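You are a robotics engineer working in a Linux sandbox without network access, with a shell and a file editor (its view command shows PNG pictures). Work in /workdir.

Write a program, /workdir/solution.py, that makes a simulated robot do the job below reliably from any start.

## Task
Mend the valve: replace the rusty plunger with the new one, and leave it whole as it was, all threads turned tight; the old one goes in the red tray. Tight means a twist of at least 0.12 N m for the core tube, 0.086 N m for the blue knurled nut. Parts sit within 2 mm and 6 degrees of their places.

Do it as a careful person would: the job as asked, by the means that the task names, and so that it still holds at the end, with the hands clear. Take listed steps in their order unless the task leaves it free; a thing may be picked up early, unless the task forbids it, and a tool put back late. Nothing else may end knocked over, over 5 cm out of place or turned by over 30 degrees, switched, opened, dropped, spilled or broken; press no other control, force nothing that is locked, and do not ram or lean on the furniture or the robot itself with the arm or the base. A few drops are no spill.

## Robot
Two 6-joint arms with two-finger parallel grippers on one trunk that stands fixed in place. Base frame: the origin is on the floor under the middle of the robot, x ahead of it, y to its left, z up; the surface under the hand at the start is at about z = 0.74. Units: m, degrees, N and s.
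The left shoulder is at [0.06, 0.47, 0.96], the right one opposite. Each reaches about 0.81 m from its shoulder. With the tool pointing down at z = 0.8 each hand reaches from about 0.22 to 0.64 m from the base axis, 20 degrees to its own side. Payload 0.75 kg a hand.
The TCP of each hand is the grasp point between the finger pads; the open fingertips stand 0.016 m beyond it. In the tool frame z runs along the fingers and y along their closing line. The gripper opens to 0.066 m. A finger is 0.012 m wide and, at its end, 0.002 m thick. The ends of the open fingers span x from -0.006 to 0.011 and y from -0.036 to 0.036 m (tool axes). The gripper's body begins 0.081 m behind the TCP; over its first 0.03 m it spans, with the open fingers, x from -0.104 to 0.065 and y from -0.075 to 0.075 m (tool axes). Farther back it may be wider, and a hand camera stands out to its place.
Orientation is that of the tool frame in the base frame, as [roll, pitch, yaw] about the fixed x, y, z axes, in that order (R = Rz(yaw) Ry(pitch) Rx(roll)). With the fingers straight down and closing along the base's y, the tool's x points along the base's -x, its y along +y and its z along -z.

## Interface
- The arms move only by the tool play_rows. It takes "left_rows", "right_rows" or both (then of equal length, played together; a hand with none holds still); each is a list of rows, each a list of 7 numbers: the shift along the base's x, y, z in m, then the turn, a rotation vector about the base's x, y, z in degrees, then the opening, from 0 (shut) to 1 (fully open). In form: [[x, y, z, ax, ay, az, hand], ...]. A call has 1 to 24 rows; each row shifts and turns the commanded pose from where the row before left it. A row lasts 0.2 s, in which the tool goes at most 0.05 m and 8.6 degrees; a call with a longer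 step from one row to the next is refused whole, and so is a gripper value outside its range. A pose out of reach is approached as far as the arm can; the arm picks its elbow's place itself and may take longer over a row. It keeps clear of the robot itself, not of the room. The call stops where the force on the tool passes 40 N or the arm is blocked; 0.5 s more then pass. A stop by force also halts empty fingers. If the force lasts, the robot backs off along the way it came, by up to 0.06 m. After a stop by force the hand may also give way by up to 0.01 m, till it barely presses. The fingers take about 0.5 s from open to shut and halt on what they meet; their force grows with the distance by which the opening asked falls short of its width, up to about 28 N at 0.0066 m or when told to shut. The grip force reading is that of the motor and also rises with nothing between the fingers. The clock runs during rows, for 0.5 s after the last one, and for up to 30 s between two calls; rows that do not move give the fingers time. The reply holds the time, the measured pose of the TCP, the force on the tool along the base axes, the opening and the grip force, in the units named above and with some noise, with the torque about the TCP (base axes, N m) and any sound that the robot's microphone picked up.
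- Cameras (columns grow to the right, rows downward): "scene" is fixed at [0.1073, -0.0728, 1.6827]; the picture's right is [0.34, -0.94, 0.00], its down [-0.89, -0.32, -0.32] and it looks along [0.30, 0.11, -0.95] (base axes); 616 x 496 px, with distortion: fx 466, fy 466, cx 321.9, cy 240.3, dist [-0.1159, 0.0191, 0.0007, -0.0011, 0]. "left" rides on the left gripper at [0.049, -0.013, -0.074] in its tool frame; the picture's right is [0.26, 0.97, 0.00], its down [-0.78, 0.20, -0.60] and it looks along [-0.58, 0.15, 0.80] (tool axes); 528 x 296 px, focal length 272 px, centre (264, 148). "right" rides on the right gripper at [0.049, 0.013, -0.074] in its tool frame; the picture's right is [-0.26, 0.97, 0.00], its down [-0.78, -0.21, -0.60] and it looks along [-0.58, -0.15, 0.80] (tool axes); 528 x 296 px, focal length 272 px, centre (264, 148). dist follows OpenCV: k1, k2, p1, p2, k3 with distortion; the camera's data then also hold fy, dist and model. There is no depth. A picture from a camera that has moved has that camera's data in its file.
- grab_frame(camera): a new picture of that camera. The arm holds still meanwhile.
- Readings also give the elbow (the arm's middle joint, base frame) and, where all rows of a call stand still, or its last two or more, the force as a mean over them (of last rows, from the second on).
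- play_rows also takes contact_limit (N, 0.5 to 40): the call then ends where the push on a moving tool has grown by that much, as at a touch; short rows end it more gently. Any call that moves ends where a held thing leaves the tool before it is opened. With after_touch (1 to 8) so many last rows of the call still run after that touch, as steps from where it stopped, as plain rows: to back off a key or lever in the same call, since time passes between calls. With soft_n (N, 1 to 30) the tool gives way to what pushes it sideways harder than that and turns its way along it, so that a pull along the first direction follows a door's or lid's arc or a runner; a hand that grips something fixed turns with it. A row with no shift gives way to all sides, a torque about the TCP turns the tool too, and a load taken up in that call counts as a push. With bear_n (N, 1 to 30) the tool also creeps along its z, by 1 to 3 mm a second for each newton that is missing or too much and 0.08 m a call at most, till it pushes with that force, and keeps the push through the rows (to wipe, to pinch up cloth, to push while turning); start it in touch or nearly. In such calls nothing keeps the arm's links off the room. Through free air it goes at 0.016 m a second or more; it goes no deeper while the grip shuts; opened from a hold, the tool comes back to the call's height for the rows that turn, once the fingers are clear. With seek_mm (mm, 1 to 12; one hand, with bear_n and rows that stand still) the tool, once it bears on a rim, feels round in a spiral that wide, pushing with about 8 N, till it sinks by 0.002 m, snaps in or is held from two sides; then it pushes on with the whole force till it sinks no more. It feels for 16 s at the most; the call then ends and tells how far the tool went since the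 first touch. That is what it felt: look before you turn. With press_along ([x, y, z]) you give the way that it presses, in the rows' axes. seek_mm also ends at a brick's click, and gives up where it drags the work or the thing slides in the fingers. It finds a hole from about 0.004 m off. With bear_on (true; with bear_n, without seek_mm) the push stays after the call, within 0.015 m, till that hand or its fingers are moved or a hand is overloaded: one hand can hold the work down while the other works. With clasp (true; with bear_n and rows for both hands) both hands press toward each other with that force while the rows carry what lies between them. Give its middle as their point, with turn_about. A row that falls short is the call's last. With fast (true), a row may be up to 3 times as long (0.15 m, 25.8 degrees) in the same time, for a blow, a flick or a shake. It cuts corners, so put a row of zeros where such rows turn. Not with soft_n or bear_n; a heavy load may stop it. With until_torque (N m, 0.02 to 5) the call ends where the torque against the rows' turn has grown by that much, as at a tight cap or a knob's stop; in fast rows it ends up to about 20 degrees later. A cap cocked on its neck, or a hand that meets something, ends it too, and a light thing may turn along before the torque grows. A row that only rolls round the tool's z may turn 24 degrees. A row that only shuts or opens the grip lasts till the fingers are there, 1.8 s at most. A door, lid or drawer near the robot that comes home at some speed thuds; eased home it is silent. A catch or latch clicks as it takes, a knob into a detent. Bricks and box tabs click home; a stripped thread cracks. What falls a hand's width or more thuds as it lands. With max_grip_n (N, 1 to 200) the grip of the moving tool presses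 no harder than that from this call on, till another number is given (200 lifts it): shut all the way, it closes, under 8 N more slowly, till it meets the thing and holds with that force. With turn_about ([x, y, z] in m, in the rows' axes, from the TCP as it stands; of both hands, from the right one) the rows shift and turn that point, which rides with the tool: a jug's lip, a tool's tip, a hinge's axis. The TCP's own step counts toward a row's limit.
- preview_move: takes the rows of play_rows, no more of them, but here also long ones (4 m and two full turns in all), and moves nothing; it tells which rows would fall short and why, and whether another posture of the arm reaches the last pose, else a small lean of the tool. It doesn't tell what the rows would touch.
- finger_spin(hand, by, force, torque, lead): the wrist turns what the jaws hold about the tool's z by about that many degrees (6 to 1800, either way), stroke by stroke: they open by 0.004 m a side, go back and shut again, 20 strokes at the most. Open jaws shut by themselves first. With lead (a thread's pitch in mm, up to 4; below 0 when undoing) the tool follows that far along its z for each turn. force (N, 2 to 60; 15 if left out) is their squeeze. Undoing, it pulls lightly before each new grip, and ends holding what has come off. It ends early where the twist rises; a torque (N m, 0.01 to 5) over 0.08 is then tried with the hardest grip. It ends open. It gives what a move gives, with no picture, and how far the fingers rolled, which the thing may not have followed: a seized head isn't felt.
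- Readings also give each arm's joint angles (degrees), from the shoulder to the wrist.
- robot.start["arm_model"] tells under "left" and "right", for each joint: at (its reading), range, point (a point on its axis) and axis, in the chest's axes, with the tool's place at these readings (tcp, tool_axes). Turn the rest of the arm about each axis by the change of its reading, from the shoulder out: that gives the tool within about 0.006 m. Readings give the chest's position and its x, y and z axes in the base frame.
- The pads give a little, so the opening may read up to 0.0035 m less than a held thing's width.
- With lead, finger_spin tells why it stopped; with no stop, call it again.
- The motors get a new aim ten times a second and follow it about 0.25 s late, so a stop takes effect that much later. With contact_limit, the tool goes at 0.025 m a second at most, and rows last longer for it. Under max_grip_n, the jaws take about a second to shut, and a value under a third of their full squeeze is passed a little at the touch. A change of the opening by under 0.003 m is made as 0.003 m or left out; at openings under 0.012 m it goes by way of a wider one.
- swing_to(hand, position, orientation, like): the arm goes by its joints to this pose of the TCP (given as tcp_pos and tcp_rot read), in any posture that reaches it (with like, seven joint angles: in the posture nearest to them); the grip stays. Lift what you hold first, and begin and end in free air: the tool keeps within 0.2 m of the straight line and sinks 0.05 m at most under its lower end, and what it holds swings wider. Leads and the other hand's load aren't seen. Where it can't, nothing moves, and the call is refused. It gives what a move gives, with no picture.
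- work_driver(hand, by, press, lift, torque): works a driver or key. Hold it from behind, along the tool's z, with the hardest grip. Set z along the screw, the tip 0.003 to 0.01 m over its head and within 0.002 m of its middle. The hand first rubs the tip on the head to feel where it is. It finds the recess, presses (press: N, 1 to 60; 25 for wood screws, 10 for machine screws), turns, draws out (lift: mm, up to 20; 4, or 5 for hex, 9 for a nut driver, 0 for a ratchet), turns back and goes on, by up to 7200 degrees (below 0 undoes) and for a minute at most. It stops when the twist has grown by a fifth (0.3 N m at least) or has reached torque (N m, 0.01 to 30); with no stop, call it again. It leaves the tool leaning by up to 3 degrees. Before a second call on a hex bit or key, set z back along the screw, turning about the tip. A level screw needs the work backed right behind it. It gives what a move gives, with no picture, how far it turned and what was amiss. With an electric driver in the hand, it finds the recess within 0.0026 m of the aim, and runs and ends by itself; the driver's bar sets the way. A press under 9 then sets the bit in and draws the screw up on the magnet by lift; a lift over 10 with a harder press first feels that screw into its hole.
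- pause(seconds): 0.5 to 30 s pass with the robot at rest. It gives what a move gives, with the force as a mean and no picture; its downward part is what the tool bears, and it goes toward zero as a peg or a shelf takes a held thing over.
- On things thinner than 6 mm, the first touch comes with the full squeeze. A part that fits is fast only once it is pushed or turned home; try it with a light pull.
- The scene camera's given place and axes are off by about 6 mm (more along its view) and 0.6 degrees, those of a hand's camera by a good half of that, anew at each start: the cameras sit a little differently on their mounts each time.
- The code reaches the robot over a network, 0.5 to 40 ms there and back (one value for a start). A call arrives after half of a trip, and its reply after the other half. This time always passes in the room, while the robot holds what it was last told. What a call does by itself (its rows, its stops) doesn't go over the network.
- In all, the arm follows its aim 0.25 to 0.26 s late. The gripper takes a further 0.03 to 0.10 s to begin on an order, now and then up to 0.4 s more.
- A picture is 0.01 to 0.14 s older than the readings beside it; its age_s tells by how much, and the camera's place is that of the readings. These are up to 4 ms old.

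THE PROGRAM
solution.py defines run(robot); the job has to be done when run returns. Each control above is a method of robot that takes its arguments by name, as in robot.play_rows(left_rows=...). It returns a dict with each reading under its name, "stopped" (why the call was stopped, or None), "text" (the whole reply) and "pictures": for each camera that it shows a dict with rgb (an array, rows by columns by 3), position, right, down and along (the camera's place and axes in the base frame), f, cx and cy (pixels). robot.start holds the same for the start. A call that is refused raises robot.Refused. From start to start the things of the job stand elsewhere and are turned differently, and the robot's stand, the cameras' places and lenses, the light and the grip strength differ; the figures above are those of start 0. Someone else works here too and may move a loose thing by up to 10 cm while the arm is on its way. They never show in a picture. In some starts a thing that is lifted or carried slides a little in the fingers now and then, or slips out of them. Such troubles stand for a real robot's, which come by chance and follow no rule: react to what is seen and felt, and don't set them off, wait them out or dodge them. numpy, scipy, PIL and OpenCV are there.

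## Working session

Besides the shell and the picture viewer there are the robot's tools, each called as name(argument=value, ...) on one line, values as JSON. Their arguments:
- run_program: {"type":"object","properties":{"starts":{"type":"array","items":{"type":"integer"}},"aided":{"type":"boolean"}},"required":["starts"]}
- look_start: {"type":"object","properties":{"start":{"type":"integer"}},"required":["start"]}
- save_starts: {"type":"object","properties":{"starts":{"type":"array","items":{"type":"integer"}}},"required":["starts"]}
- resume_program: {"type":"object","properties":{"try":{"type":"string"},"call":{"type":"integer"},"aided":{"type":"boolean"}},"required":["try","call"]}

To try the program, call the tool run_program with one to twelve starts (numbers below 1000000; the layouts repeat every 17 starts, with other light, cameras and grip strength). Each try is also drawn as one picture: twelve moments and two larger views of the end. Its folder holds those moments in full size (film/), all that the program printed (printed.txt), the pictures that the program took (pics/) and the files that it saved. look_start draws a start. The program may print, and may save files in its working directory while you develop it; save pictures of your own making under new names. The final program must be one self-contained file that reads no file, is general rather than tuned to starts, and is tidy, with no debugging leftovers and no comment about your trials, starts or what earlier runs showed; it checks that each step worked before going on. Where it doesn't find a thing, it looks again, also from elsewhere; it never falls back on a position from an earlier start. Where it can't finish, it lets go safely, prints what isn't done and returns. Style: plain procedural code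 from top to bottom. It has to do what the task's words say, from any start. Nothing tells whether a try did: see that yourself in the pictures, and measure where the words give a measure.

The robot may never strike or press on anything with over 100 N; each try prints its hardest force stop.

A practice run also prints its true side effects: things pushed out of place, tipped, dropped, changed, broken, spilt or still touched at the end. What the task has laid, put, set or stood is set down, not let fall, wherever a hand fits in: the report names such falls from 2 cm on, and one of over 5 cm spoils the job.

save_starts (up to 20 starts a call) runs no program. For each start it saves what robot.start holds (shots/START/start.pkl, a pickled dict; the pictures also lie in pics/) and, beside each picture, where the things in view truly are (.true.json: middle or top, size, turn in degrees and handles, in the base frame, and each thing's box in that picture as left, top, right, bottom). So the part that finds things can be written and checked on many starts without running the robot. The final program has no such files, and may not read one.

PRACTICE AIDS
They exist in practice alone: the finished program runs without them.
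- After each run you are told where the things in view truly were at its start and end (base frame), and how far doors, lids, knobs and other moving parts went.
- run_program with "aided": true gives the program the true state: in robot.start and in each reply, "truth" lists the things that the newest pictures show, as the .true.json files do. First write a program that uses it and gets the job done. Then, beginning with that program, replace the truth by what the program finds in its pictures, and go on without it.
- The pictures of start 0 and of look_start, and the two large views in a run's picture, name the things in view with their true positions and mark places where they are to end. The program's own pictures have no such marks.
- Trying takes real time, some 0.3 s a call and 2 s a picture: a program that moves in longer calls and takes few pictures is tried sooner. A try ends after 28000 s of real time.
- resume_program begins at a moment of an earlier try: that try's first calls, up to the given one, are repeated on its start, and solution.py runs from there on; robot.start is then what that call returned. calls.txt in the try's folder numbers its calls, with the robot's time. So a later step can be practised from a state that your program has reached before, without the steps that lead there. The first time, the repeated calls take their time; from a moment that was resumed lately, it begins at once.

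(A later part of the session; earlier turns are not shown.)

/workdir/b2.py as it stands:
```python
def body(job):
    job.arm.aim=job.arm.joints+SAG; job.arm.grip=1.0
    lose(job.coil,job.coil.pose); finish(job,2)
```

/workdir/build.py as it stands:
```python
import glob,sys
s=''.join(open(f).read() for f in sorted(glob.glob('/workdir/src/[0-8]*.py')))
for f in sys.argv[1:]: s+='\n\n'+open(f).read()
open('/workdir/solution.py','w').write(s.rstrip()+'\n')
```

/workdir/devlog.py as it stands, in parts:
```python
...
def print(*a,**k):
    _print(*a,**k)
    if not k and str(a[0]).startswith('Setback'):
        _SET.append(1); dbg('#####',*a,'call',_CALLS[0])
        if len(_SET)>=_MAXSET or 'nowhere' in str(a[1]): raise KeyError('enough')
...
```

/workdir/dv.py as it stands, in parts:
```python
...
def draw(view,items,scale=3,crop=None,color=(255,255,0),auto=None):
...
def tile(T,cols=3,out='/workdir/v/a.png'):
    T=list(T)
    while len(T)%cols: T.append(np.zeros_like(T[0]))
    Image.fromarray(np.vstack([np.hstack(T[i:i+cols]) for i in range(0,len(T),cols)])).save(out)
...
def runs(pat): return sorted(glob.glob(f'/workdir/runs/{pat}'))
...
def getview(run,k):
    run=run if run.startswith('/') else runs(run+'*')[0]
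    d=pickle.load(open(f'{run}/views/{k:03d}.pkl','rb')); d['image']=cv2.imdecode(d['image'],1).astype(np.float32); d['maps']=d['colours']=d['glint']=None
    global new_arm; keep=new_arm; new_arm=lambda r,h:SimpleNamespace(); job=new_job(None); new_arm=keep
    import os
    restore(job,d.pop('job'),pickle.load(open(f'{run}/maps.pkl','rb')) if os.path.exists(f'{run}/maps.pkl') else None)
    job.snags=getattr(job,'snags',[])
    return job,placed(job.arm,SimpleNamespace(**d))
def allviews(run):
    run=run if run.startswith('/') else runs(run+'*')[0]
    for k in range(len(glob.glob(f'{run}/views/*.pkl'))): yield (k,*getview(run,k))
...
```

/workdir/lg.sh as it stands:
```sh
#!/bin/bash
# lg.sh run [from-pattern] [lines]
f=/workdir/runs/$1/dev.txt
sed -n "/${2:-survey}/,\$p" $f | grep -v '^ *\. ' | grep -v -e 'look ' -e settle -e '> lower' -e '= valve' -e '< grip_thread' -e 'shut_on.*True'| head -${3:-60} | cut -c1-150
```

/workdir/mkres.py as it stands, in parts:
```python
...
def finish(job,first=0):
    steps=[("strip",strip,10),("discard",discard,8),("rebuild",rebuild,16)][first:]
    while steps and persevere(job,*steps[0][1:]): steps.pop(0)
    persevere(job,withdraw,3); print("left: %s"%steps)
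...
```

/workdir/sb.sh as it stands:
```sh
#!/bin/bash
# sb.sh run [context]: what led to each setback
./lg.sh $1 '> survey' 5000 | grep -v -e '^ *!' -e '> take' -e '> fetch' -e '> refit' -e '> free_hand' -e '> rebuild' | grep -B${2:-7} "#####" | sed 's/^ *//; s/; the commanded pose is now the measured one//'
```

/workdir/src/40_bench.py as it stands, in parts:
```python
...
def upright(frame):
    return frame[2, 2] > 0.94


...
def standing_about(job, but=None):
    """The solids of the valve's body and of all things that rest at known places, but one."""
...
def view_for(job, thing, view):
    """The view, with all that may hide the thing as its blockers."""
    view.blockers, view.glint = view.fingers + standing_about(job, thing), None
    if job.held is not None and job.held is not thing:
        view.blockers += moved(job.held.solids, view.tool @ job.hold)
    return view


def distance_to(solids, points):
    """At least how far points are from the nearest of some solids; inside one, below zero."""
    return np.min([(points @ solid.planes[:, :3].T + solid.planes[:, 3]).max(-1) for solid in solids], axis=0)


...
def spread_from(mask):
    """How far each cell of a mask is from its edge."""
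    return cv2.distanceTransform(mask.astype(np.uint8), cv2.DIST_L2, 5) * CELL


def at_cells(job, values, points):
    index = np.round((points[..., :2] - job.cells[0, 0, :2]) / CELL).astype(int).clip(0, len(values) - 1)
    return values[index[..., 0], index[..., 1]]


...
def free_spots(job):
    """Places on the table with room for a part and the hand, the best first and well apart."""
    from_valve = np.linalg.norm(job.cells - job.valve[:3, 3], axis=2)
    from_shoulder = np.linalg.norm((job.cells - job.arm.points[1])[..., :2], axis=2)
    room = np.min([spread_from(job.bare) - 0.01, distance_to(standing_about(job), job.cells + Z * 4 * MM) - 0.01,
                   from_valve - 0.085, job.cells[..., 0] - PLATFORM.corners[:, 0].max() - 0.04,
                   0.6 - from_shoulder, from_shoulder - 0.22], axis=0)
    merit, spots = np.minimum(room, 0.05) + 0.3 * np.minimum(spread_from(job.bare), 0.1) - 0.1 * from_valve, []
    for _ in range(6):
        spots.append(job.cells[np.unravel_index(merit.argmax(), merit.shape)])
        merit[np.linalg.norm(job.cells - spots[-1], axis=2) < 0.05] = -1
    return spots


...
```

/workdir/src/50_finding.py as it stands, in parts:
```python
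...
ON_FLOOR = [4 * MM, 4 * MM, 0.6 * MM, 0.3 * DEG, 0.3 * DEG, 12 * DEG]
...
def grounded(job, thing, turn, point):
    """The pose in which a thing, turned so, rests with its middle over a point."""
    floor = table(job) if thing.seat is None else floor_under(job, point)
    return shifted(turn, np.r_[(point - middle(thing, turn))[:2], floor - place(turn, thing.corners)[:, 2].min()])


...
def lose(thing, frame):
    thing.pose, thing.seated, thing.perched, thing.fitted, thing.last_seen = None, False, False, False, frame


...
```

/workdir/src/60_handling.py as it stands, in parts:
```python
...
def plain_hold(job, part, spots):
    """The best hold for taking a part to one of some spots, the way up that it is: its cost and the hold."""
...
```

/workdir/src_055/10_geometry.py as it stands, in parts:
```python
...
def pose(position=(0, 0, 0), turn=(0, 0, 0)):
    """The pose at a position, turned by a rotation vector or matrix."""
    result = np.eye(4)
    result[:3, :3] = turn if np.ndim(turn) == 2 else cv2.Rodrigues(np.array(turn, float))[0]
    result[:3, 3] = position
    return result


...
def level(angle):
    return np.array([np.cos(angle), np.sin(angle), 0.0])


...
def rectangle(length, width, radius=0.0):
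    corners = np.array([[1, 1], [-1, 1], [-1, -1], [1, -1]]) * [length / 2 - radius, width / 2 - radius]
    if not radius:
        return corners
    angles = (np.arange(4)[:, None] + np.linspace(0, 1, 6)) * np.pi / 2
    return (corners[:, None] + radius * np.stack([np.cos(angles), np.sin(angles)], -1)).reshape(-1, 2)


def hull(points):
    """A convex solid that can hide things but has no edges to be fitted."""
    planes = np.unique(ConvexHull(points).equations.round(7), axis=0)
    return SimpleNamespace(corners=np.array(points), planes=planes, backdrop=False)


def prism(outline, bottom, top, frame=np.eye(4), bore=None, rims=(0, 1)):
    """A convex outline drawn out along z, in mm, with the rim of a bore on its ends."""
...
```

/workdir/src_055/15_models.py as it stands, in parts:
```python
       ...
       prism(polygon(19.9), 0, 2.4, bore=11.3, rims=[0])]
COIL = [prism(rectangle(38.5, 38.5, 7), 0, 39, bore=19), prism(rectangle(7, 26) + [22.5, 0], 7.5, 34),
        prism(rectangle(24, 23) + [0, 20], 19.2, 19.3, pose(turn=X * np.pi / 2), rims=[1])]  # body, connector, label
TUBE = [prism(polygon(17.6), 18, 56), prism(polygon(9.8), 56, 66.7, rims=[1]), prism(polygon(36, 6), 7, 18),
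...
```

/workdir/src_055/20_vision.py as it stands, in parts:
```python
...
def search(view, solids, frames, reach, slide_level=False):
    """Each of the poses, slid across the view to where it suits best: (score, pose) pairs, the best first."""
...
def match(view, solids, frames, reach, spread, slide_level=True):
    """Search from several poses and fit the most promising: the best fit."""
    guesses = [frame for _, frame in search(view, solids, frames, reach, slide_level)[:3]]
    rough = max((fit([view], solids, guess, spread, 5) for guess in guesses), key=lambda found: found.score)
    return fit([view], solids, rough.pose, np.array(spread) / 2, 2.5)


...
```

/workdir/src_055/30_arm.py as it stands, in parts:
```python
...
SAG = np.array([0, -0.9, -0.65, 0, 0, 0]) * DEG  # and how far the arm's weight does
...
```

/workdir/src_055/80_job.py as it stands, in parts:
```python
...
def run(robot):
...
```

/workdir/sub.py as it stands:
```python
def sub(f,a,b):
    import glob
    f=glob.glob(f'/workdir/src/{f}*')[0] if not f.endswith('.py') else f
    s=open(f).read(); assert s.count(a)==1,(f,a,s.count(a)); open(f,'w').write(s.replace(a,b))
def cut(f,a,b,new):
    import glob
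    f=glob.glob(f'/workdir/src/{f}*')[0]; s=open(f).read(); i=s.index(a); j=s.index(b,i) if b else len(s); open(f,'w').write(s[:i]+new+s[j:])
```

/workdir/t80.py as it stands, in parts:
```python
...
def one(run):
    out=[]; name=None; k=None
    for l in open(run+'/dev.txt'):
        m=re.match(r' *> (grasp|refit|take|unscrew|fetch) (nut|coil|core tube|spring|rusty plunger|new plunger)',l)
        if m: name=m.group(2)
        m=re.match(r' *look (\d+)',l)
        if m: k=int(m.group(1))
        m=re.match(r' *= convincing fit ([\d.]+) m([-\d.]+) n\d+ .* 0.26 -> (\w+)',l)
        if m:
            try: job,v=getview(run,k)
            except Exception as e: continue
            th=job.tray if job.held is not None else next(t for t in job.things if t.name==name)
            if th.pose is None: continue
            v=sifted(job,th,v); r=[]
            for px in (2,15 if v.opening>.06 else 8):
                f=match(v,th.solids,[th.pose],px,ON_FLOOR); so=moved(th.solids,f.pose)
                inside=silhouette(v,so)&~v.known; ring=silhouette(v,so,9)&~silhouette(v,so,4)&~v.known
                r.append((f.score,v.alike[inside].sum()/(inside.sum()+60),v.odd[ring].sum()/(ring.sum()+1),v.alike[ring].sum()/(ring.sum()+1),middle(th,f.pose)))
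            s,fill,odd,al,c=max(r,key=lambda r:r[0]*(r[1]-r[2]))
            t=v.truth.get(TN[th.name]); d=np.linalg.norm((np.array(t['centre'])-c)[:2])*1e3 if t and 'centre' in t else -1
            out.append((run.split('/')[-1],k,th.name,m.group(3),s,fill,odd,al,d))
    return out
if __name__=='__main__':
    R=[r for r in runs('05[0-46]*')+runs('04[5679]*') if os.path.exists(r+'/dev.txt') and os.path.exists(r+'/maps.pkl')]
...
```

```bash
cd /workdir; grep -n -B3 "= shut_on" runs/057_start300/dev.txt | grep -v settle | cut -c1-170; ./lg.sh 057_start300 'rebuild' 50
```

```text
72-              .  1169.7 [ 255.  -111.1  770.8] tilt [-16.1 -13.6] q6 88 F [-1.5, 3.3, 3.1] Tz 0.02 op 0.0474 24.9  
73-              .  1170.6 [ 255.  -111.1  770.8] tilt [-16.1 -13.6] q6 88 F [-1.2, 1.7, 2.8] Tz -0.02 op 0.0474 25.0  
74:            = shut_on coil 0.04525 -> False
--
153-              .  1295.2 [ 249.4 -109.9  768.1] tilt [-15.4 -12. ] q6 -94 F [5.9, -10.9, 0.5] Tz -0.06 op 0.0474 24.7  
154-              .  1296.1 [ 249.4 -109.9  768.1] tilt [-15.4 -12. ] q6 -94 F [5.3, -10.1, 0.0] Tz -0.11 op 0.0474 24.7  
155:            = shut_on coil 0.04525 -> False
--
233-              .  1413.0 [ 248.4 -105.6  772. ] tilt [-16.7 -11.6] q6 -95 F [-2.0, 4.3, 1.8] Tz 0.04 op 0.0471 25.2  
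234-              .  1413.9 [ 248.4 -105.6  771.9] tilt [-16.7 -11.6] q6 -95 F [-3.0, 3.4, 2.1] Tz 0.04 op 0.0471 25.4  
235:            = shut_on coil 0.04525 -> False
--
315-              .  1529.8 [ 253.3 -102.3  766.5] tilt [-16.3 -10.3] q6 88 F [0.9, -0.6, 1.8] Tz -0.06 op 0.0469 25.2  
316-              .  1530.7 [ 253.3 -102.3  766.5] tilt [-16.3 -10.3] q6 88 F [0.5, -1.2, 0.7] Tz -0.08 op 0.0469 25.7  
317:            = shut_on coil 0.04525 -> False
--
396-              .  1652.3 [ 246.9 -103.6  771.6] tilt [-16.2 -10.6] q6 -95 F [2.6, -5.6, 2.8] Tz 0.07 op 0.0471 25.0  
397-              .  1653.2 [ 246.9 -103.6  771.7] tilt [-16.3 -10.6] q6 -95 F [2.0, -4.2, 3.0] Tz 0.04 op 0.0471 25.3  
398:            = shut_on coil 0.04525 -> False
--
477-              .  1758.7 [250.2 -98.9 767.7] tilt [-8.2 -5.6] q6 92 F [-0.8, 2.4, 0.3] Tz -0.04 op 0.0469 24.5  
478-              .  1759.6 [250.4 -98.1 767.9] tilt [-8.1 -5.3] q6 92 F [-2.0, 6.5, 0.2] Tz -0.03 op 0.0469 25.0  
479:            = shut_on coil 0.04525 -> False
> rebuild  call 1
  > refit new plunger call 1
  > refit spring call 1
  > refit core tube call 1
  > refit coil call 1
    > hunt coil call 1
      > recognise coil call 12
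        = leads coil -> fit 0.69 m0.60 n376 <[ 249.3 -115.1  739.1] z[  0   0 100] y-61> | fit 0.08 m0.01 n214 <[184.8 177.3 758.9] z[-98  18   0] y-4
        > examine coil call 12
          = leads coil -> fit 0.62 m0.47 n473 <[ 249.6 -114.6  738.8] z[  0   0 100] y-61> | fit 0.14 m0.06 n67 <[ 155.3 -388.8  759. ] z[ -1 100   0]
          = convincing fit 0.62 m0.47 n473 <[ 249.6 -114.6  738.8] z[  0   0 100] y-61> 0.39 -> True
        < examine True
      < recognise True
    < hunt True
    > fetch coil 0 call 25
      = best_hold coil 0 -> (28.06, <[ 2.3  0.  25.2] z[ 10   0 -99] y0>)
      > shift coil call 25
        = best_hold coil -> (27.84, <[ 5.8  0.  25.2] z[-17   0 -98] y180>)
        = best_hold coil -> (18.31, <[-2.5  0.  29.3] z[ 34   0 -94] y-90>)
        > take coil <[-2.5  0.  29.3] z[ 34   0 -94] y-90> call 25
          > grasp coil <[-2.5  0.  29.3] z[ 34   0 -94] y-90> call 25
            = convincing fit 0.64 m0.60 n70 <[ 249.5 -115.6  738.9] z[  0   0 100] y-61> 0.26 -> True
            = convincing fit 0.52 m0.50 n114 <[ 249.7 -114.8  738.8] z[  0   0 100] y-61> 0.26 -> True
            < lower -0.004569
            = shut_on coil 0.04525 -> False
          ! grasp the fingers missed the coil
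        ! take the fingers missed the coil
      ! shift the fingers missed the coil
    ! fetch the fingers missed the coil
  ! refit the fingers missed the coil
! rebuild the fingers missed the coil
##### Setback: the fingers missed the coil call 49
> free_hand  call 49
> rebuild  call 52
  > refit new plunger call 52
  > refit spring call 52
  > refit core tube call 52
  > refit coil call 52
    > hunt coil call 52
      > recognise coil call 66
        = leads coil -> fit 0.66 m0.45 n453 <[ 248.4 -112.2  738.7] z[  0   0 100] y-63> | fit 0.13 m-0.01 n204 <[ 300.9 -333.4  778.8] z[   0    0 -1
        > examine coil call 66
          = leads coil -> fit 0.62 m0.47 n465 <[ 248.8 -112.1  738.6] z[  0   0 100] y-63> | fit 0.14 m0.06 n45 <[ 151.4 -358.8  778.8] z[   0    0 -1
          = convincing fit 0.62 m0.47 n465 <[ 248.8 -112.1  738.6] z[  0   0 100] y-63> 0.39 -> True
        < examine True
      < recognise True
    < hunt True
    > fetch coil 0 call 80
      = best_hold coil 0 -> (27.76, <[ 2.3  0.  25.2] z[ 10   0 -99] y0>)
      > shift coil call 80
```

```bash
cd /workdir; grep -h -B1 "= shut_on coil 0.0385" runs/05[34]*/dev.txt | grep -o "op 0.0[0-9]*" | sort | uniq -c; cat > t82.py <<'E'
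from dv import *
T=[]
ex=[prism(rectangle(3,20)+[27.5,0],11,31)]
for k,job,v in allviews('057_start300'):
    if v.stack[-1] in('grasp',) and len(T)<6 or (v.stack[-1]=='examine' and k<8):
        th=job.coil; fr=th.pose if th.pose is not None else th.last_seen
        if k<8 and th.pose is None: fr=getview('057_start300',7)[0].coil.pose
        v=view_for(job,th,v); f=match(v,COIL,[fr],8,ON_FLOOR)
        T.append(draw(v,[(COIL+ex,f.pose)],5 if v.stack[-1]=='examine' else 3.3,auto=(520,480)))
tile(T[:6],3)
E
python t82.py
```

```text
      4 op 0.0376
      9 op 0.0377
     33 op 0.0378
      3 op 0.0379
```

View /workdir/v/a.png

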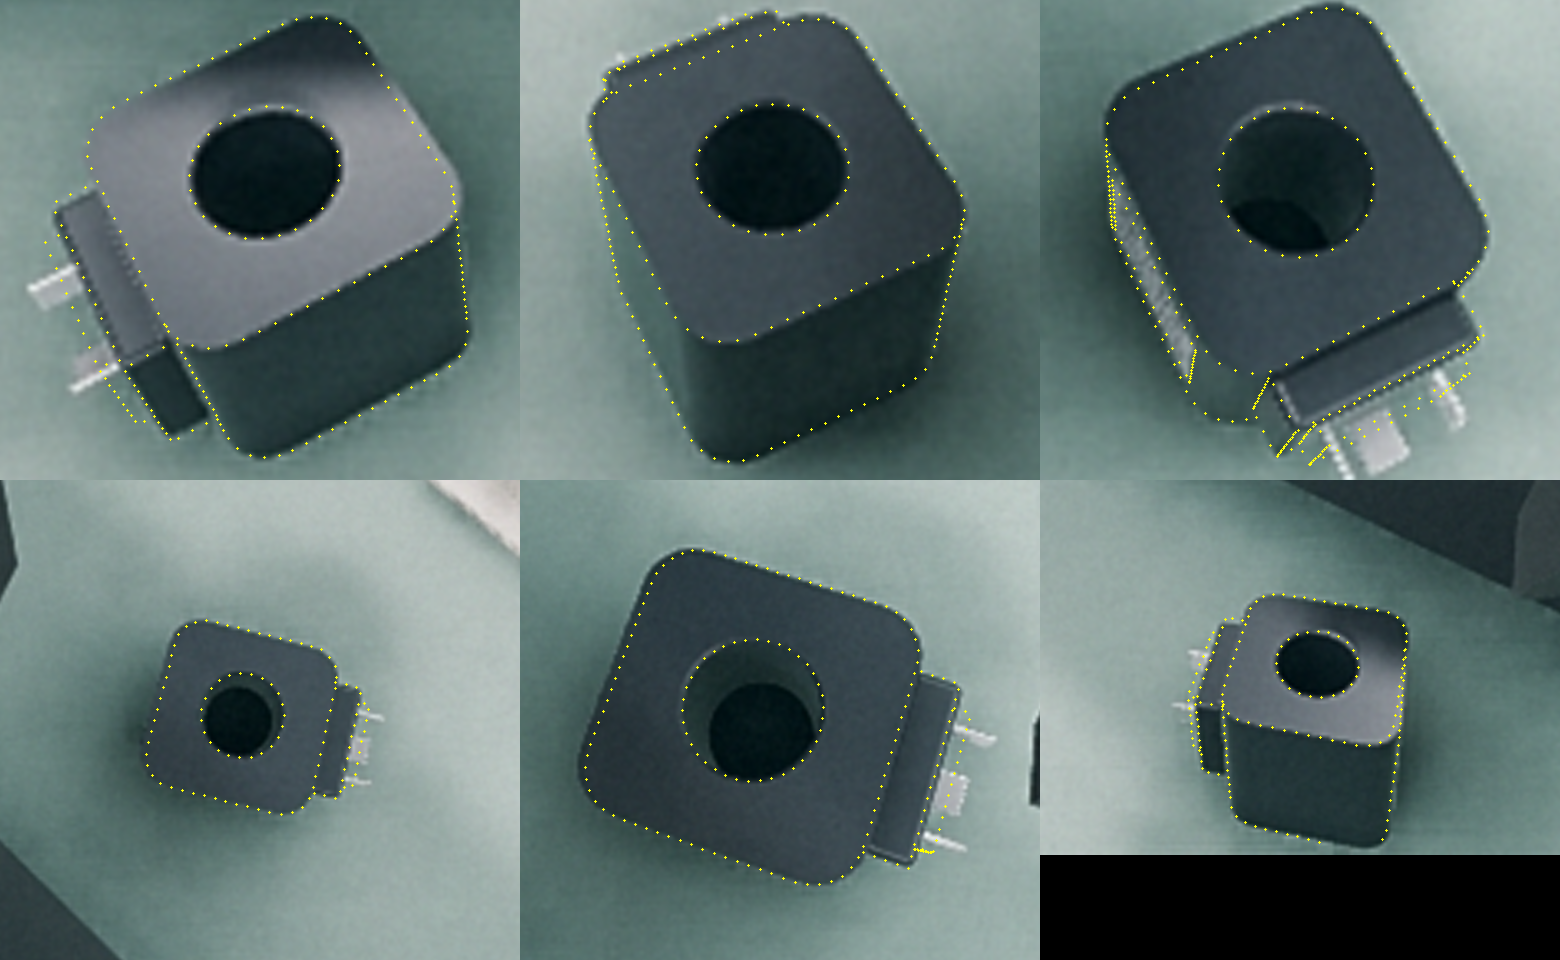

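```bash
cd /workdir; python - <<'E'
from sub import *
sub('15','''COIL = [prism(rectangle(38.5, 38.5, 7), 0, 39, bore=19), prism(rectangle(7, 26) + [22.5, 0], 7.5, 34),
        prism(rectangle(24, 23) + [0, 20], 19.2, 19.3, pose(turn=X * np.pi / 2), rims=[1])]  # body, connector, label''','''COIL = [prism(rectangle(38.5, 38.5, 7), 0, 39, bore=19),  # its body,
        prism(rectangle(24, 23) + [0, 20], 19.2, 19.3, pose(turn=X * np.pi / 2), rims=[1]),  # label,
        prism(rectangle(7, 26) + [22.5, 0], 7.5, 34),  # connector
        hull(prism(rectangle(2.5, 16) + [27.25, 0], 14, 28).corners)]  # and pins, as far as they stop a finger''')
E
python mkres.py 056_start300 62 b2.py
```

```text
056_start300 768 ['rebuild', 'refit', 'fetch', 'take', 'grasp']
```

resume_program(try="055_start300", call=764, aided=true)

```text
start 300: the program ran to its end; ended at 1574 s after 373 calls; force stops 0; side effects: none; picture: runs/058_start300/film.png
truly, at the start (base frame, m): new plunger middle [0.456, 0.086, 0.763], turned -62.0 degrees; black coil middle [0.375, 0.051, 0.834], turned -90.0 degrees; core tube middle [0.375, 0.055, 0.83], turned -90.0 degrees; blue knurled nut middle [0.375, 0.055, 0.86], turned -90.0 degrees; reject tray top [0.449, -0.067, 0.744], turned 91.0 degrees; plunger holder middle [0.345, -0.135, 0.75], turned -90.0 degrees; red tray middle [0.449, -0.067, 0.752], turned 91.0 degrees; valve leaflet middle [0.678, -0.028, 0.873], turned -88.0 degrees; red lead middle [0.283, -0.411, 0.745]; blue lead middle [0.313, -0.423, 0.746]
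truly, at the end (base frame, m): black coil middle [0.375, 0.051, 0.834], turned -90.0 degrees; core tube middle [0.375, 0.055, 0.83], turned 14.0 degrees; blue knurled nut middle [0.375, 0.055, 0.86], turned -48.0 degrees; rusty plunger middle [0.448, -0.068, 0.767], turned -120.0 degrees; reject tray top [0.449, -0.067, 0.744], turned 91.0 degrees; red lead middle [0.283, -0.411, 0.745]; blue lead middle [0.313, -0.423, 0.746]; blue plug middle [0.336, -0.473, 0.747], turned -90.0 degrees; red plug middle [0.336, -0.519, 0.747], turned -90.0 degrees; plunger holder middle [0.345, -0.135, 0.75], turned -90.0 degrees; red tray middle [0.449, -0.067, 0.752], turned 91.0 degrees
left: []
```

```bash
cd /workdir; ./lg.sh 058_start300 'rebuild' 60; cat > b3.py <<'E'
def body(job):
    job.arm.aim=job.arm.joints+SAG; job.arm.grip=1.0
    lose(job.spring,job.spring.pose); finish(job,2)
E
python mkres.py 056_start308 51 b3.py
```

```text
> rebuild  call 1
  > refit new plunger call 1
  > refit spring call 1
  > refit core tube call 1
  > refit coil call 1
    > hunt coil call 1
      > recognise coil call 13
        = leads coil -> fit 0.70 m0.60 n376 <[ 249.3 -115.2  739.2] z[  0   0 100] y-62> | fit 0.07 m0.02 n392 <[179.7  -2.7 759.4] z[   3 -100    0] 
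        > examine coil call 13
          = leads coil -> fit 0.63 m0.50 n459 <[ 249.5 -114.6  738.7] z[  0   0 100] y-62> | fit 0.14 m0.05 n51 <[ 150.7 -359.   778.8] z[   0    0 -1
          = convincing fit 0.63 m0.50 n459 <[ 249.5 -114.6  738.7] z[  0   0 100] y-62> 0.39 -> True
        < examine True
      < recognise True
    < hunt True
    > fetch coil 0 call 26
      = best_hold coil 0 -> (28.04, <[ 2.3  0.  25.2] z[ 10   0 -99] y0>)
      > shift coil call 26
        = best_hold coil -> (27.89, <[ 5.8  0.  25.2] z[-17   0 -98] y180>)
        = best_hold coil -> (18.52, <[-2.5  0.  29.3] z[ 34   0 -94] y-90>)
        > take coil <[-2.5  0.  29.3] z[ 34   0 -94] y-90> call 26
          > grasp coil <[-2.5  0.  29.3] z[ 34   0 -94] y-90> call 26
            = convincing fit 0.69 m0.63 n76 <[ 249.6 -115.6  738.9] z[  0   0 100] y-61> 0.26 -> True
            = convincing fit 0.57 m0.55 n126 <[ 249.8 -114.8  738.9] z[  0   0 100] y-61> 0.26 -> True
            < lower -0.004697
          < grasp <[-3.6  2.9 31.5] z[ 35   0 -94] y-90>
        > park  call 49
            = hold coil True <[-3.8  0.9 30.6] z[ 35   0 -94] y-90> chg [-0.2  0.9 -0.9  0.3 -0.5 -0. ]
          = is_clear <[283.4 143.9 739.8] z[  0   0 100] y-90> -> True
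          > put_down <[283.4 143.9 739.8] z[  0   0 100] y-90> call 53
            < lower 0.009278
            = convincing fit 0.55 m0.52 n129 <[282.1 143.6 740.4] z[  0   1 100] y-90> 0.26 -> True
        > examine coil call 69
          = leads coil -> fit 0.63 m0.50 n506 <[282.7 145.3 739.8] z[  0   0 100] y-90> | fit 0.11 m0.04 n166 <[168.5 275.  758.8] z[  -2 -100    0] y
          = convincing fit 0.63 m0.50 n506 <[282.7 145.3 739.8] z[  0   0 100] y-90> 0.39 -> True
        < examine True
      = best_hold coil 0 -> (0.3761, <[ 3.6  0.  25. ] z[   0    0 -100] y180>)
      > take coil <[ 3.6  0.  25. ] z[   0    0 -100] y180> call 82
        > grasp coil <[ 3.6  0.  25. ] z[   0    0 -100] y180> call 82
          = convincing fit 0.65 m0.57 n113 <[281.8 145.2 740.3] z[  0   0 100] y-90> 0.26 -> True
          = convincing fit 0.54 m0.47 n197 <[282.2 145.6 740.8] z[  1   0 100] y-91> 0.26 -> True
          < lower 0.0001018
        < grasp <[ 4.4 -0.7 24.2] z[  -1    0 -100] y180>
    > insert  call 106
      = hold coil True <[ 3.6 -0.2 24.3] z[  -1    0 -100] y-180> chg [-0.8 -0.2  0.2  0.  -0.   0. ]
      = hold coil True <[ 3.5 -0.1 24.4] z[   0    0 -100] y-180> chg [-0.1  0.1  0.  -0.1 -0.1  0. ]
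      < lower 0.001359
    > in_valve coil 0.4 call 152
      = match fit 0.70 m0.00 n157 <[388.3  59.4 814.9] z[  1   0 100] y-89>
      = match fit 0.70 m0.00 n157 <[388.3  59.4 814.9] z[  1   0 100] y-89>
    < in_valve True
  > true_up_coil  call 159
    > in_valve coil 0.4 call 159
      = match fit 0.67 m0.00 n157 <[388.3  59.1 815. ] z[  1   1 100] y-89>
      = match fit 0.67 m0.00 n157 <[388.3  59.1 815. ] z[  1   1 100] y-89>
    < in_valve True
  > refit nut call 162
    > fetch nut 2.793 call 162
      = best_hold nut 2.793 -> (0.04319, <[-0.  0. 19.] z[   0    0 -100] y-135>)
      > take nut <[-0.  0. 19.] z[   0    0 -100] y-135> call 162
        > grasp nut <[-0.  0. 19.] z[   0    0 -100] y-135> call 162
056_start308 520 ['rebuild', 'refit', 'fetch', 'take', 'grasp']
```

resume_program(try="055_start308", call=501, aided=true)

```text
start 308: the program ran to its end; ended at 1665 s after 683 calls; force stops 0; side effects: none; picture: runs/059_start308/film.png
truly, at the start (base frame, m): new plunger middle [0.322, -0.046, 0.763], turned 172.0 degrees; black coil middle [0.375, 0.201, 0.834], turned -90.0 degrees; core tube middle [0.375, 0.205, 0.83], turned -90.0 degrees; blue knurled nut middle [0.375, 0.205, 0.86], turned -90.0 degrees; reject tray top [0.448, 0.064, 0.744], turned 149.0 degrees; plunger holder middle [0.345, 0.015, 0.75], turned -90.0 degrees; red tray middle [0.448, 0.064, 0.752], turned 149.0 degrees; red lead middle [0.283, -0.261, 0.745]; blue lead middle [0.313, -0.273, 0.746]; blue plug middle [0.336, -0.323, 0.747], turned -90.0 degrees
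truly, at the end (base frame, m): black coil middle [0.375, 0.201, 0.834], turned -90.0 degrees; core tube middle [0.375, 0.205, 0.83], turned 27.0 degrees; blue knurled nut middle [0.375, 0.205, 0.86], turned 103.0 degrees; rusty plunger middle [0.449, 0.061, 0.767], turned -89.0 degrees; reject tray top [0.448, 0.064, 0.744], turned 149.0 degrees; blue plug middle [0.336, -0.323, 0.747], turned -90.0 degrees; red plug middle [0.336, -0.369, 0.747], turned -90.0 degrees; blue lead middle [0.313, -0.273, 0.746]; red lead middle [0.283, -0.261, 0.745]
Setback: stopped in row 5 (left hand): the held thing left the tool; the commanded pose is now the measured one
left: []
```

```bash
cd /workdir; cat > t83.py <<'E'
from dv import *
import re,os
from multiprocessing import Pool
def one(run):
    txt=open(run+'/dev.txt').read(); k=int(re.search(r'look (\d+)',txt[txt.index('> discard'):]).group(1))
    rng=np.random.default_rng(int(run.split('start')[1])); out=[]
    job,v=getview(run,k); job.snags=[]
    for part in (job.spring,job.tube,job.coil,job.nut,job.new):
        home=part.pose
        if home is None: continue
        n=0
        for _ in range(200):
            p=home[:3,3]+level(rng.uniform(0,6.3))*rng.uniform(.05,.1); r=np.ptp(part.corners,axis=0)[:2].max()/2
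            if not upright(home): r=.023
            if at_cells(job,spread_from(job.bare),p)<r+.005 or distance_to(standing_about(job,part),p+Z*.004)<r+.005 or p[0]<.2+r: continue
            part.pose=grounded(job,part,pose(turn=Z*rng.uniform(0,6.3)*(not upright(home) or part is job.coil))@home,p)
            c=plain_hold(job,part,free_spots(job)[:3])[0]
            out.append((run.split('start')[1],part.name,home[:2,3],p[:2],c)); n+=1
            if n>=5: break
        part.pose=home
    return out
if __name__=='__main__':
    R={}
    for r in runs('05[1346]*'):
        if os.path.exists(r+'/dev.txt') and '> discard' in open(r+'/dev.txt').read(): R[int(r.split('start')[1])%17]=r
    print(sorted(R)); A=sum(Pool(2).map(one,R.values(),1),[]); pickle.dump(A,open('t83.pkl','wb'))
    c=np.array([a[4] for a in A]); print(len(A),[(t,int((c>t).sum())) for t in (2,4.5,8,12,20)])
    for a in sorted(A,key=lambda a:-a[4])[:30]: print(int(a[0])%17,*a[1:4],round(a[4],1))
E
OMP_NUM_THREADS=1 python t83.py
```

```text
[0, 1, 2, 3, 4, 5, 6, 7, 8, 9, 10, 11, 12, 13, 14, 15, 16]
425 [(2, 30), (4.5, 2), (8, 0), (12, 0), (20, 0)]
15 new plunger [ 0.29 -0.07] [ 0.28 -0.13] 6.7
15 new plunger [ 0.29 -0.07] [ 0.24 -0.11] 6.3
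10 spring [0.35 0.31] [0.29 0.24] 3.5
0 spring [0.29 0.09] [0.22 0.16] 3.2
7 new plunger [ 0.23 -0.05] [ 0.23 -0.12] 3.1
1 coil [0.28 0.25] [0.22 0.18] 3.0
6 new plunger [ 0.32 -0.08] [ 0.33 -0.16] 3.0
6 new plunger [ 0.32 -0.08] [ 0.38 -0.15] 3.0
12 new plunger [0.38 0.29] [0.36 0.21] 2.9
6 new plunger [ 0.32 -0.08] [ 0.35 -0.16] 2.9
8 spring [0.28 0.06] [0.22 0.13] 2.9
2 new plunger [ 0.32 -0.05] [ 0.27 -0.1 ] 2.8
11 coil [ 0.28 -0.03] [ 0.23 -0.  ] 2.7
14 coil [0.28 0.25] [0.24 0.19] 2.7
12 coil [0.33 0.17] [0.36 0.23] 2.6
3 coil [0.28 0.12] [0.24 0.21] 2.5
7 spring [0.44 0.22] [0.45 0.17] 2.5
11 coil [ 0.28 -0.03] [ 0.29 -0.12] 2.4
8 coil [0.51 0.16] [0.59 0.11] 2.4
0 spring [0.29 0.09] [0.22 0.05] 2.3
4 coil [0.33 0.29] [0.27 0.26] 2.3
11 coil [ 0.28 -0.03] [0.23 0.02] 2.2
15 new plunger [ 0.29 -0.07] [ 0.32 -0.14] 2.2
2 new plunger [ 0.32 -0.05] [ 0.28 -0.13] 2.2
15 coil [0.28 0.07] [0.27 0.02] 2.1
2 spring [0.28 0.11] [0.21 0.1 ] 2.1
11 new plunger [0.47 0.09] [0.57 0.07] 2.1
15 new plunger [ 0.29 -0.07] [ 0.36 -0.12] 2.1
9 spring [0.35 0.18] [0.3  0.14] 2.1
16 spring [0.28 0.06] [0.22 0.04] 2.0
```

```bash
cd /workdir; python - <<'E'
from sub import *
sub('40','''    merit, spots = np.minimum(room, 0.05) + 0.3 * np.minimum(spread_from(job.bare), 0.1) - 0.1 * from_valve, []
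''','''    merit = (np.minimum(room, 0.05) + 0.3 * np.minimum(spread_from(job.bare), 0.1) - 0.1 * from_valve
             - 0.15 * np.maximum(from_shoulder - 0.48, 0))
    spots = []
''')
E
cat drops.py; for s in 129 130 131; do echo "== $s"; ./sb.sh 054_start$s 6; done
```

```text
_MAXSET=10; _DROP=SimpleNamespace(rng=None,left=None,n=0,count={})
_P={"nut":.4,"coil":.3,"core tube":.4,"spring":.5,"rusty plunger":.5,"new plunger":.6}; _NDROP=2; _SPAN=0.4
_lift=lift
def lift(job,part,hold,start):
    d=_DROP
    if d.rng is None: d.rng=np.random.default_rng(int(job.arm.robot.start['pictures']['left']['rgb'].astype(int).sum()))
    d.left=d.rng.uniform(0.0,_SPAN) if d.n<_NDROP and d.count.get(part.name,0)<1 and d.rng.random()<_P[part.name] else None
    return _lift(job,part,hold,start)
_run2=run
def run(robot):
    class R:
        def __getattr__(s,n): return getattr(robot,n)
        def play_rows(s,**k):
            job,d=_JOB[0],_DROP; rows=k.get('left_rows')
            if rows and job.held is not None and d.left is not None and rows[0][6]==0:
                for i,r in enumerate(rows):
                    d.left-=np.linalg.norm(r[:3])
                    if d.left<0:
                        g=min(1,(job.arm.opening+0.008)/FULL_OPENING)
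                        rep=robot.play_rows(left_rows=rows[:i]+[x[:6]+[g] for x in rows[i:i+3]])
                        robot.play_rows(left_rows=[[0]*6+[g]]*2); rep=robot.play_rows(left_rows=[[0]*7]*2); _CALLS[0]+=2
                        d.left=None; d.n+=1; d.count[job.held.name]=1; rep['stopped']='induced drop of '+job.held.name+' in '+'/'.join(_STACK[-2:]); return rep
            return robot.play_rows(**k)
    _run2(R())
== 129
< grasp <[ 3.2 -0.3 23.8] z[  -1    0 -100] y180>
> draw_up <[423.3 146.9 837.7] z[   0   -1 -100] y89> 0.054 call 202
> park  call 222
= hold coil True <[ 3.2  0.3 22.6] z[  -2    0 -100] y-180> chg [ 0.   0.3 -1.2  0.1  0.6  0. ]
= is_clear <[528.4 234.6 739.9] z[  0   0 100] y-30> -> True
> put_down <[528.4 234.6 739.9] z[  0   0 100] y-30> call 226
##### Setback: induced drop of coil in park/put_down call 230
> park  call 232
= hold coil True <[ 5.2  0.4 39.5] z[  -4    0 -100] y-180> chg [ 2.1  0.  16.8  0.1  0.9  0. ]
= is_clear <[318.4 234.6 739.9] z[  0   0 100] y-60> -> True
> put_down <[318.4 234.6 739.9] z[  0   0 100] y-60> call 236
< lower 0.01785
##### Setback: the coil met something on its way down call 244
== 130
> grasp new plunger <[ 3.6  0.  40. ] z[   0    0 -100] y135> call 452
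= convincing fit 0.48 m0.24 n82 <[468.9  90.9 738.8] z[  0  -1 100] y7> 0.26 -> True
= convincing fit 0.55 m0.29 n101 <[469.4  91.1 738.7] z[  0  -1 100] y10> 0.26 -> True
< lower -0.002055
< grasp <[ 5.5  0.8 39.3] z[  -1    0 -100] y135>
> insert  call 478
##### Setback: induced drop of new plunger in refit/insert call 482
--
> shift new plunger call 521
= best_hold new plunger -> (8.415, <[-6.1  0.  39.1] z[ 34   0 -94] y180>)
> grasp new plunger <[-6.1  0.  39.1] z[ 34   0 -94] y180> call 521
= convincing fit 0.64 m0.53 n48 <[418.2  68.2 746.4] z[  0   0 100] y-1> 0.26 -> True
= convincing fit 0.70 m0.58 n58 <[418.5  68.2 746.6] z[  0   0 100] y4> 0.26 -> True
< lower 0.02834
##### Setback: the fingers met something on their way down to the new plunger call 535
--
> shift new plunger call 575
= best_hold new plunger -> (9.41, <[13.3  0.  39.1] z[-34   0 -94] y16>)
> grasp new plunger <[13.3  0.  39.1] z[-34   0 -94] y16> call 575
= convincing fit 0.65 m0.23 n71 <[418.1  68.6 746.4] z[  0   0 100] y-4> 0.26 -> True
= convincing fit 0.68 m0.28 n93 <[418.6  69.2 746.9] z[  0  -1 100] y-3> 0.26 -> True
< lower 0.02901
##### Setback: the fingers met something on their way down to the new plunger call 589
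== 131
< grasp <[ 3. -0. 20.] z[   0    0 -100] y60>
> draw_up <[431.4 250.6 840.5] z[   0    0 -100] y151> 0.012 call 365
> park  call 370
= hold spring True <[ 2.5 -0.1 20.1] z[   0    0 -100] y60> chg [-0.5 -0.1  0.1  0.  -0.3 -0. ]
= is_clear <[354.1 397.5 740.3] z[  0   0 100] y105> -> True
> put_down <[354.1 397.5 740.3] z[  0   0 100] y105> call 374
##### Setback: induced drop of spring in park/put_down call 378
--
= best_hold rusty plunger -> (0.1073, <[ 3.6  0.  40. ] z[   0    0 -100] y60>)
= best_hold rusty plunger -> (1.027, <[ 8.5  0.  40. ] z[-17   0 -98] y60>)
> grasp rusty plunger <[ 3.6  0.  40. ] z[   0    0 -100] y60> call 408
< lower -0.0006885
< grasp <[ 3.2 -0.3 38.3] z[   0    0 -100] y60>
> draw_up <[431.7 250.8 820.9] z[   0    0 -100] y150> 0.02 call 424
##### Setback: induced drop of rusty plunger in take/draw_up call 429
> park  call 431
= hold rusty plunger True <[ 4.8 -0.2 44.1] z[  -3   -1 -100] y60> chg [ 1.6 -0.2  5.8 -0.3  1.3  0. ]
= is_clear <[304.1 357.5 740.3] z[  0   0 100] y90> -> True
> put_down <[304.1 357.5 740.3] z[  0   0 100] y90> call 434
< lower 0.008593
= convincing fit 0.18 m0.06 n17 <[304.1 356.3 740.4] z[  0   1 100] y87> 0.26 -> False
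##### Setback: the rusty plunger is not where it was call 457
--
= convincing fit 0.66 m0.47 n95 <[492.5  84.5 744.4] z[  0   0 100] y-101> 0.26 -> True
> shift new plunger call 526
= best_hold new plunger -> (0.944, <[-19.    0.   31.4] z[ 77   0 -64] y0>)
> grasp new plunger <[-19.    0.   31.4] z[ 77   0 -64] y0> call 526
= convincing fit 0.57 m0.44 n51 <[386.2 290.1 746.6] z[-100   -3    0] y3> 0.26 -> True
= convincing fit 0.10 m0.00 n122 <[380.7 287.6 746.6] z[-100    1    0] y3> 0.26 -> False
##### Setback: the new plunger is not where it was call 540
--
= convincing fit 0.63 m0.55 n174 <[530.3 346.7 738.3] z[ -1   0 100] y14> 0.26 -> True
< lower -0.0007999
< grasp <[ 0.1 -0.2 43.1] z[  -1    0 -100] y150>
> insert  call 866
= hold core tube True <[ 2.3 -0.3 48.1] z[   0    0 -100] y150> chg [ 2.2 -0.3  5.  -0.1 -0.5  0. ]
= hold core tube True <[ 2.3 -0.3 47.1] z[   1    0 -100] y150> chg [ 0.  -0.  -1.  -0.  -0.7  0. ]
##### Setback: the core tube has slid in the fingers call 873
```

```bash
cd /workdir; python build.py devlog.py drops.py
```

```text
(no output)
```

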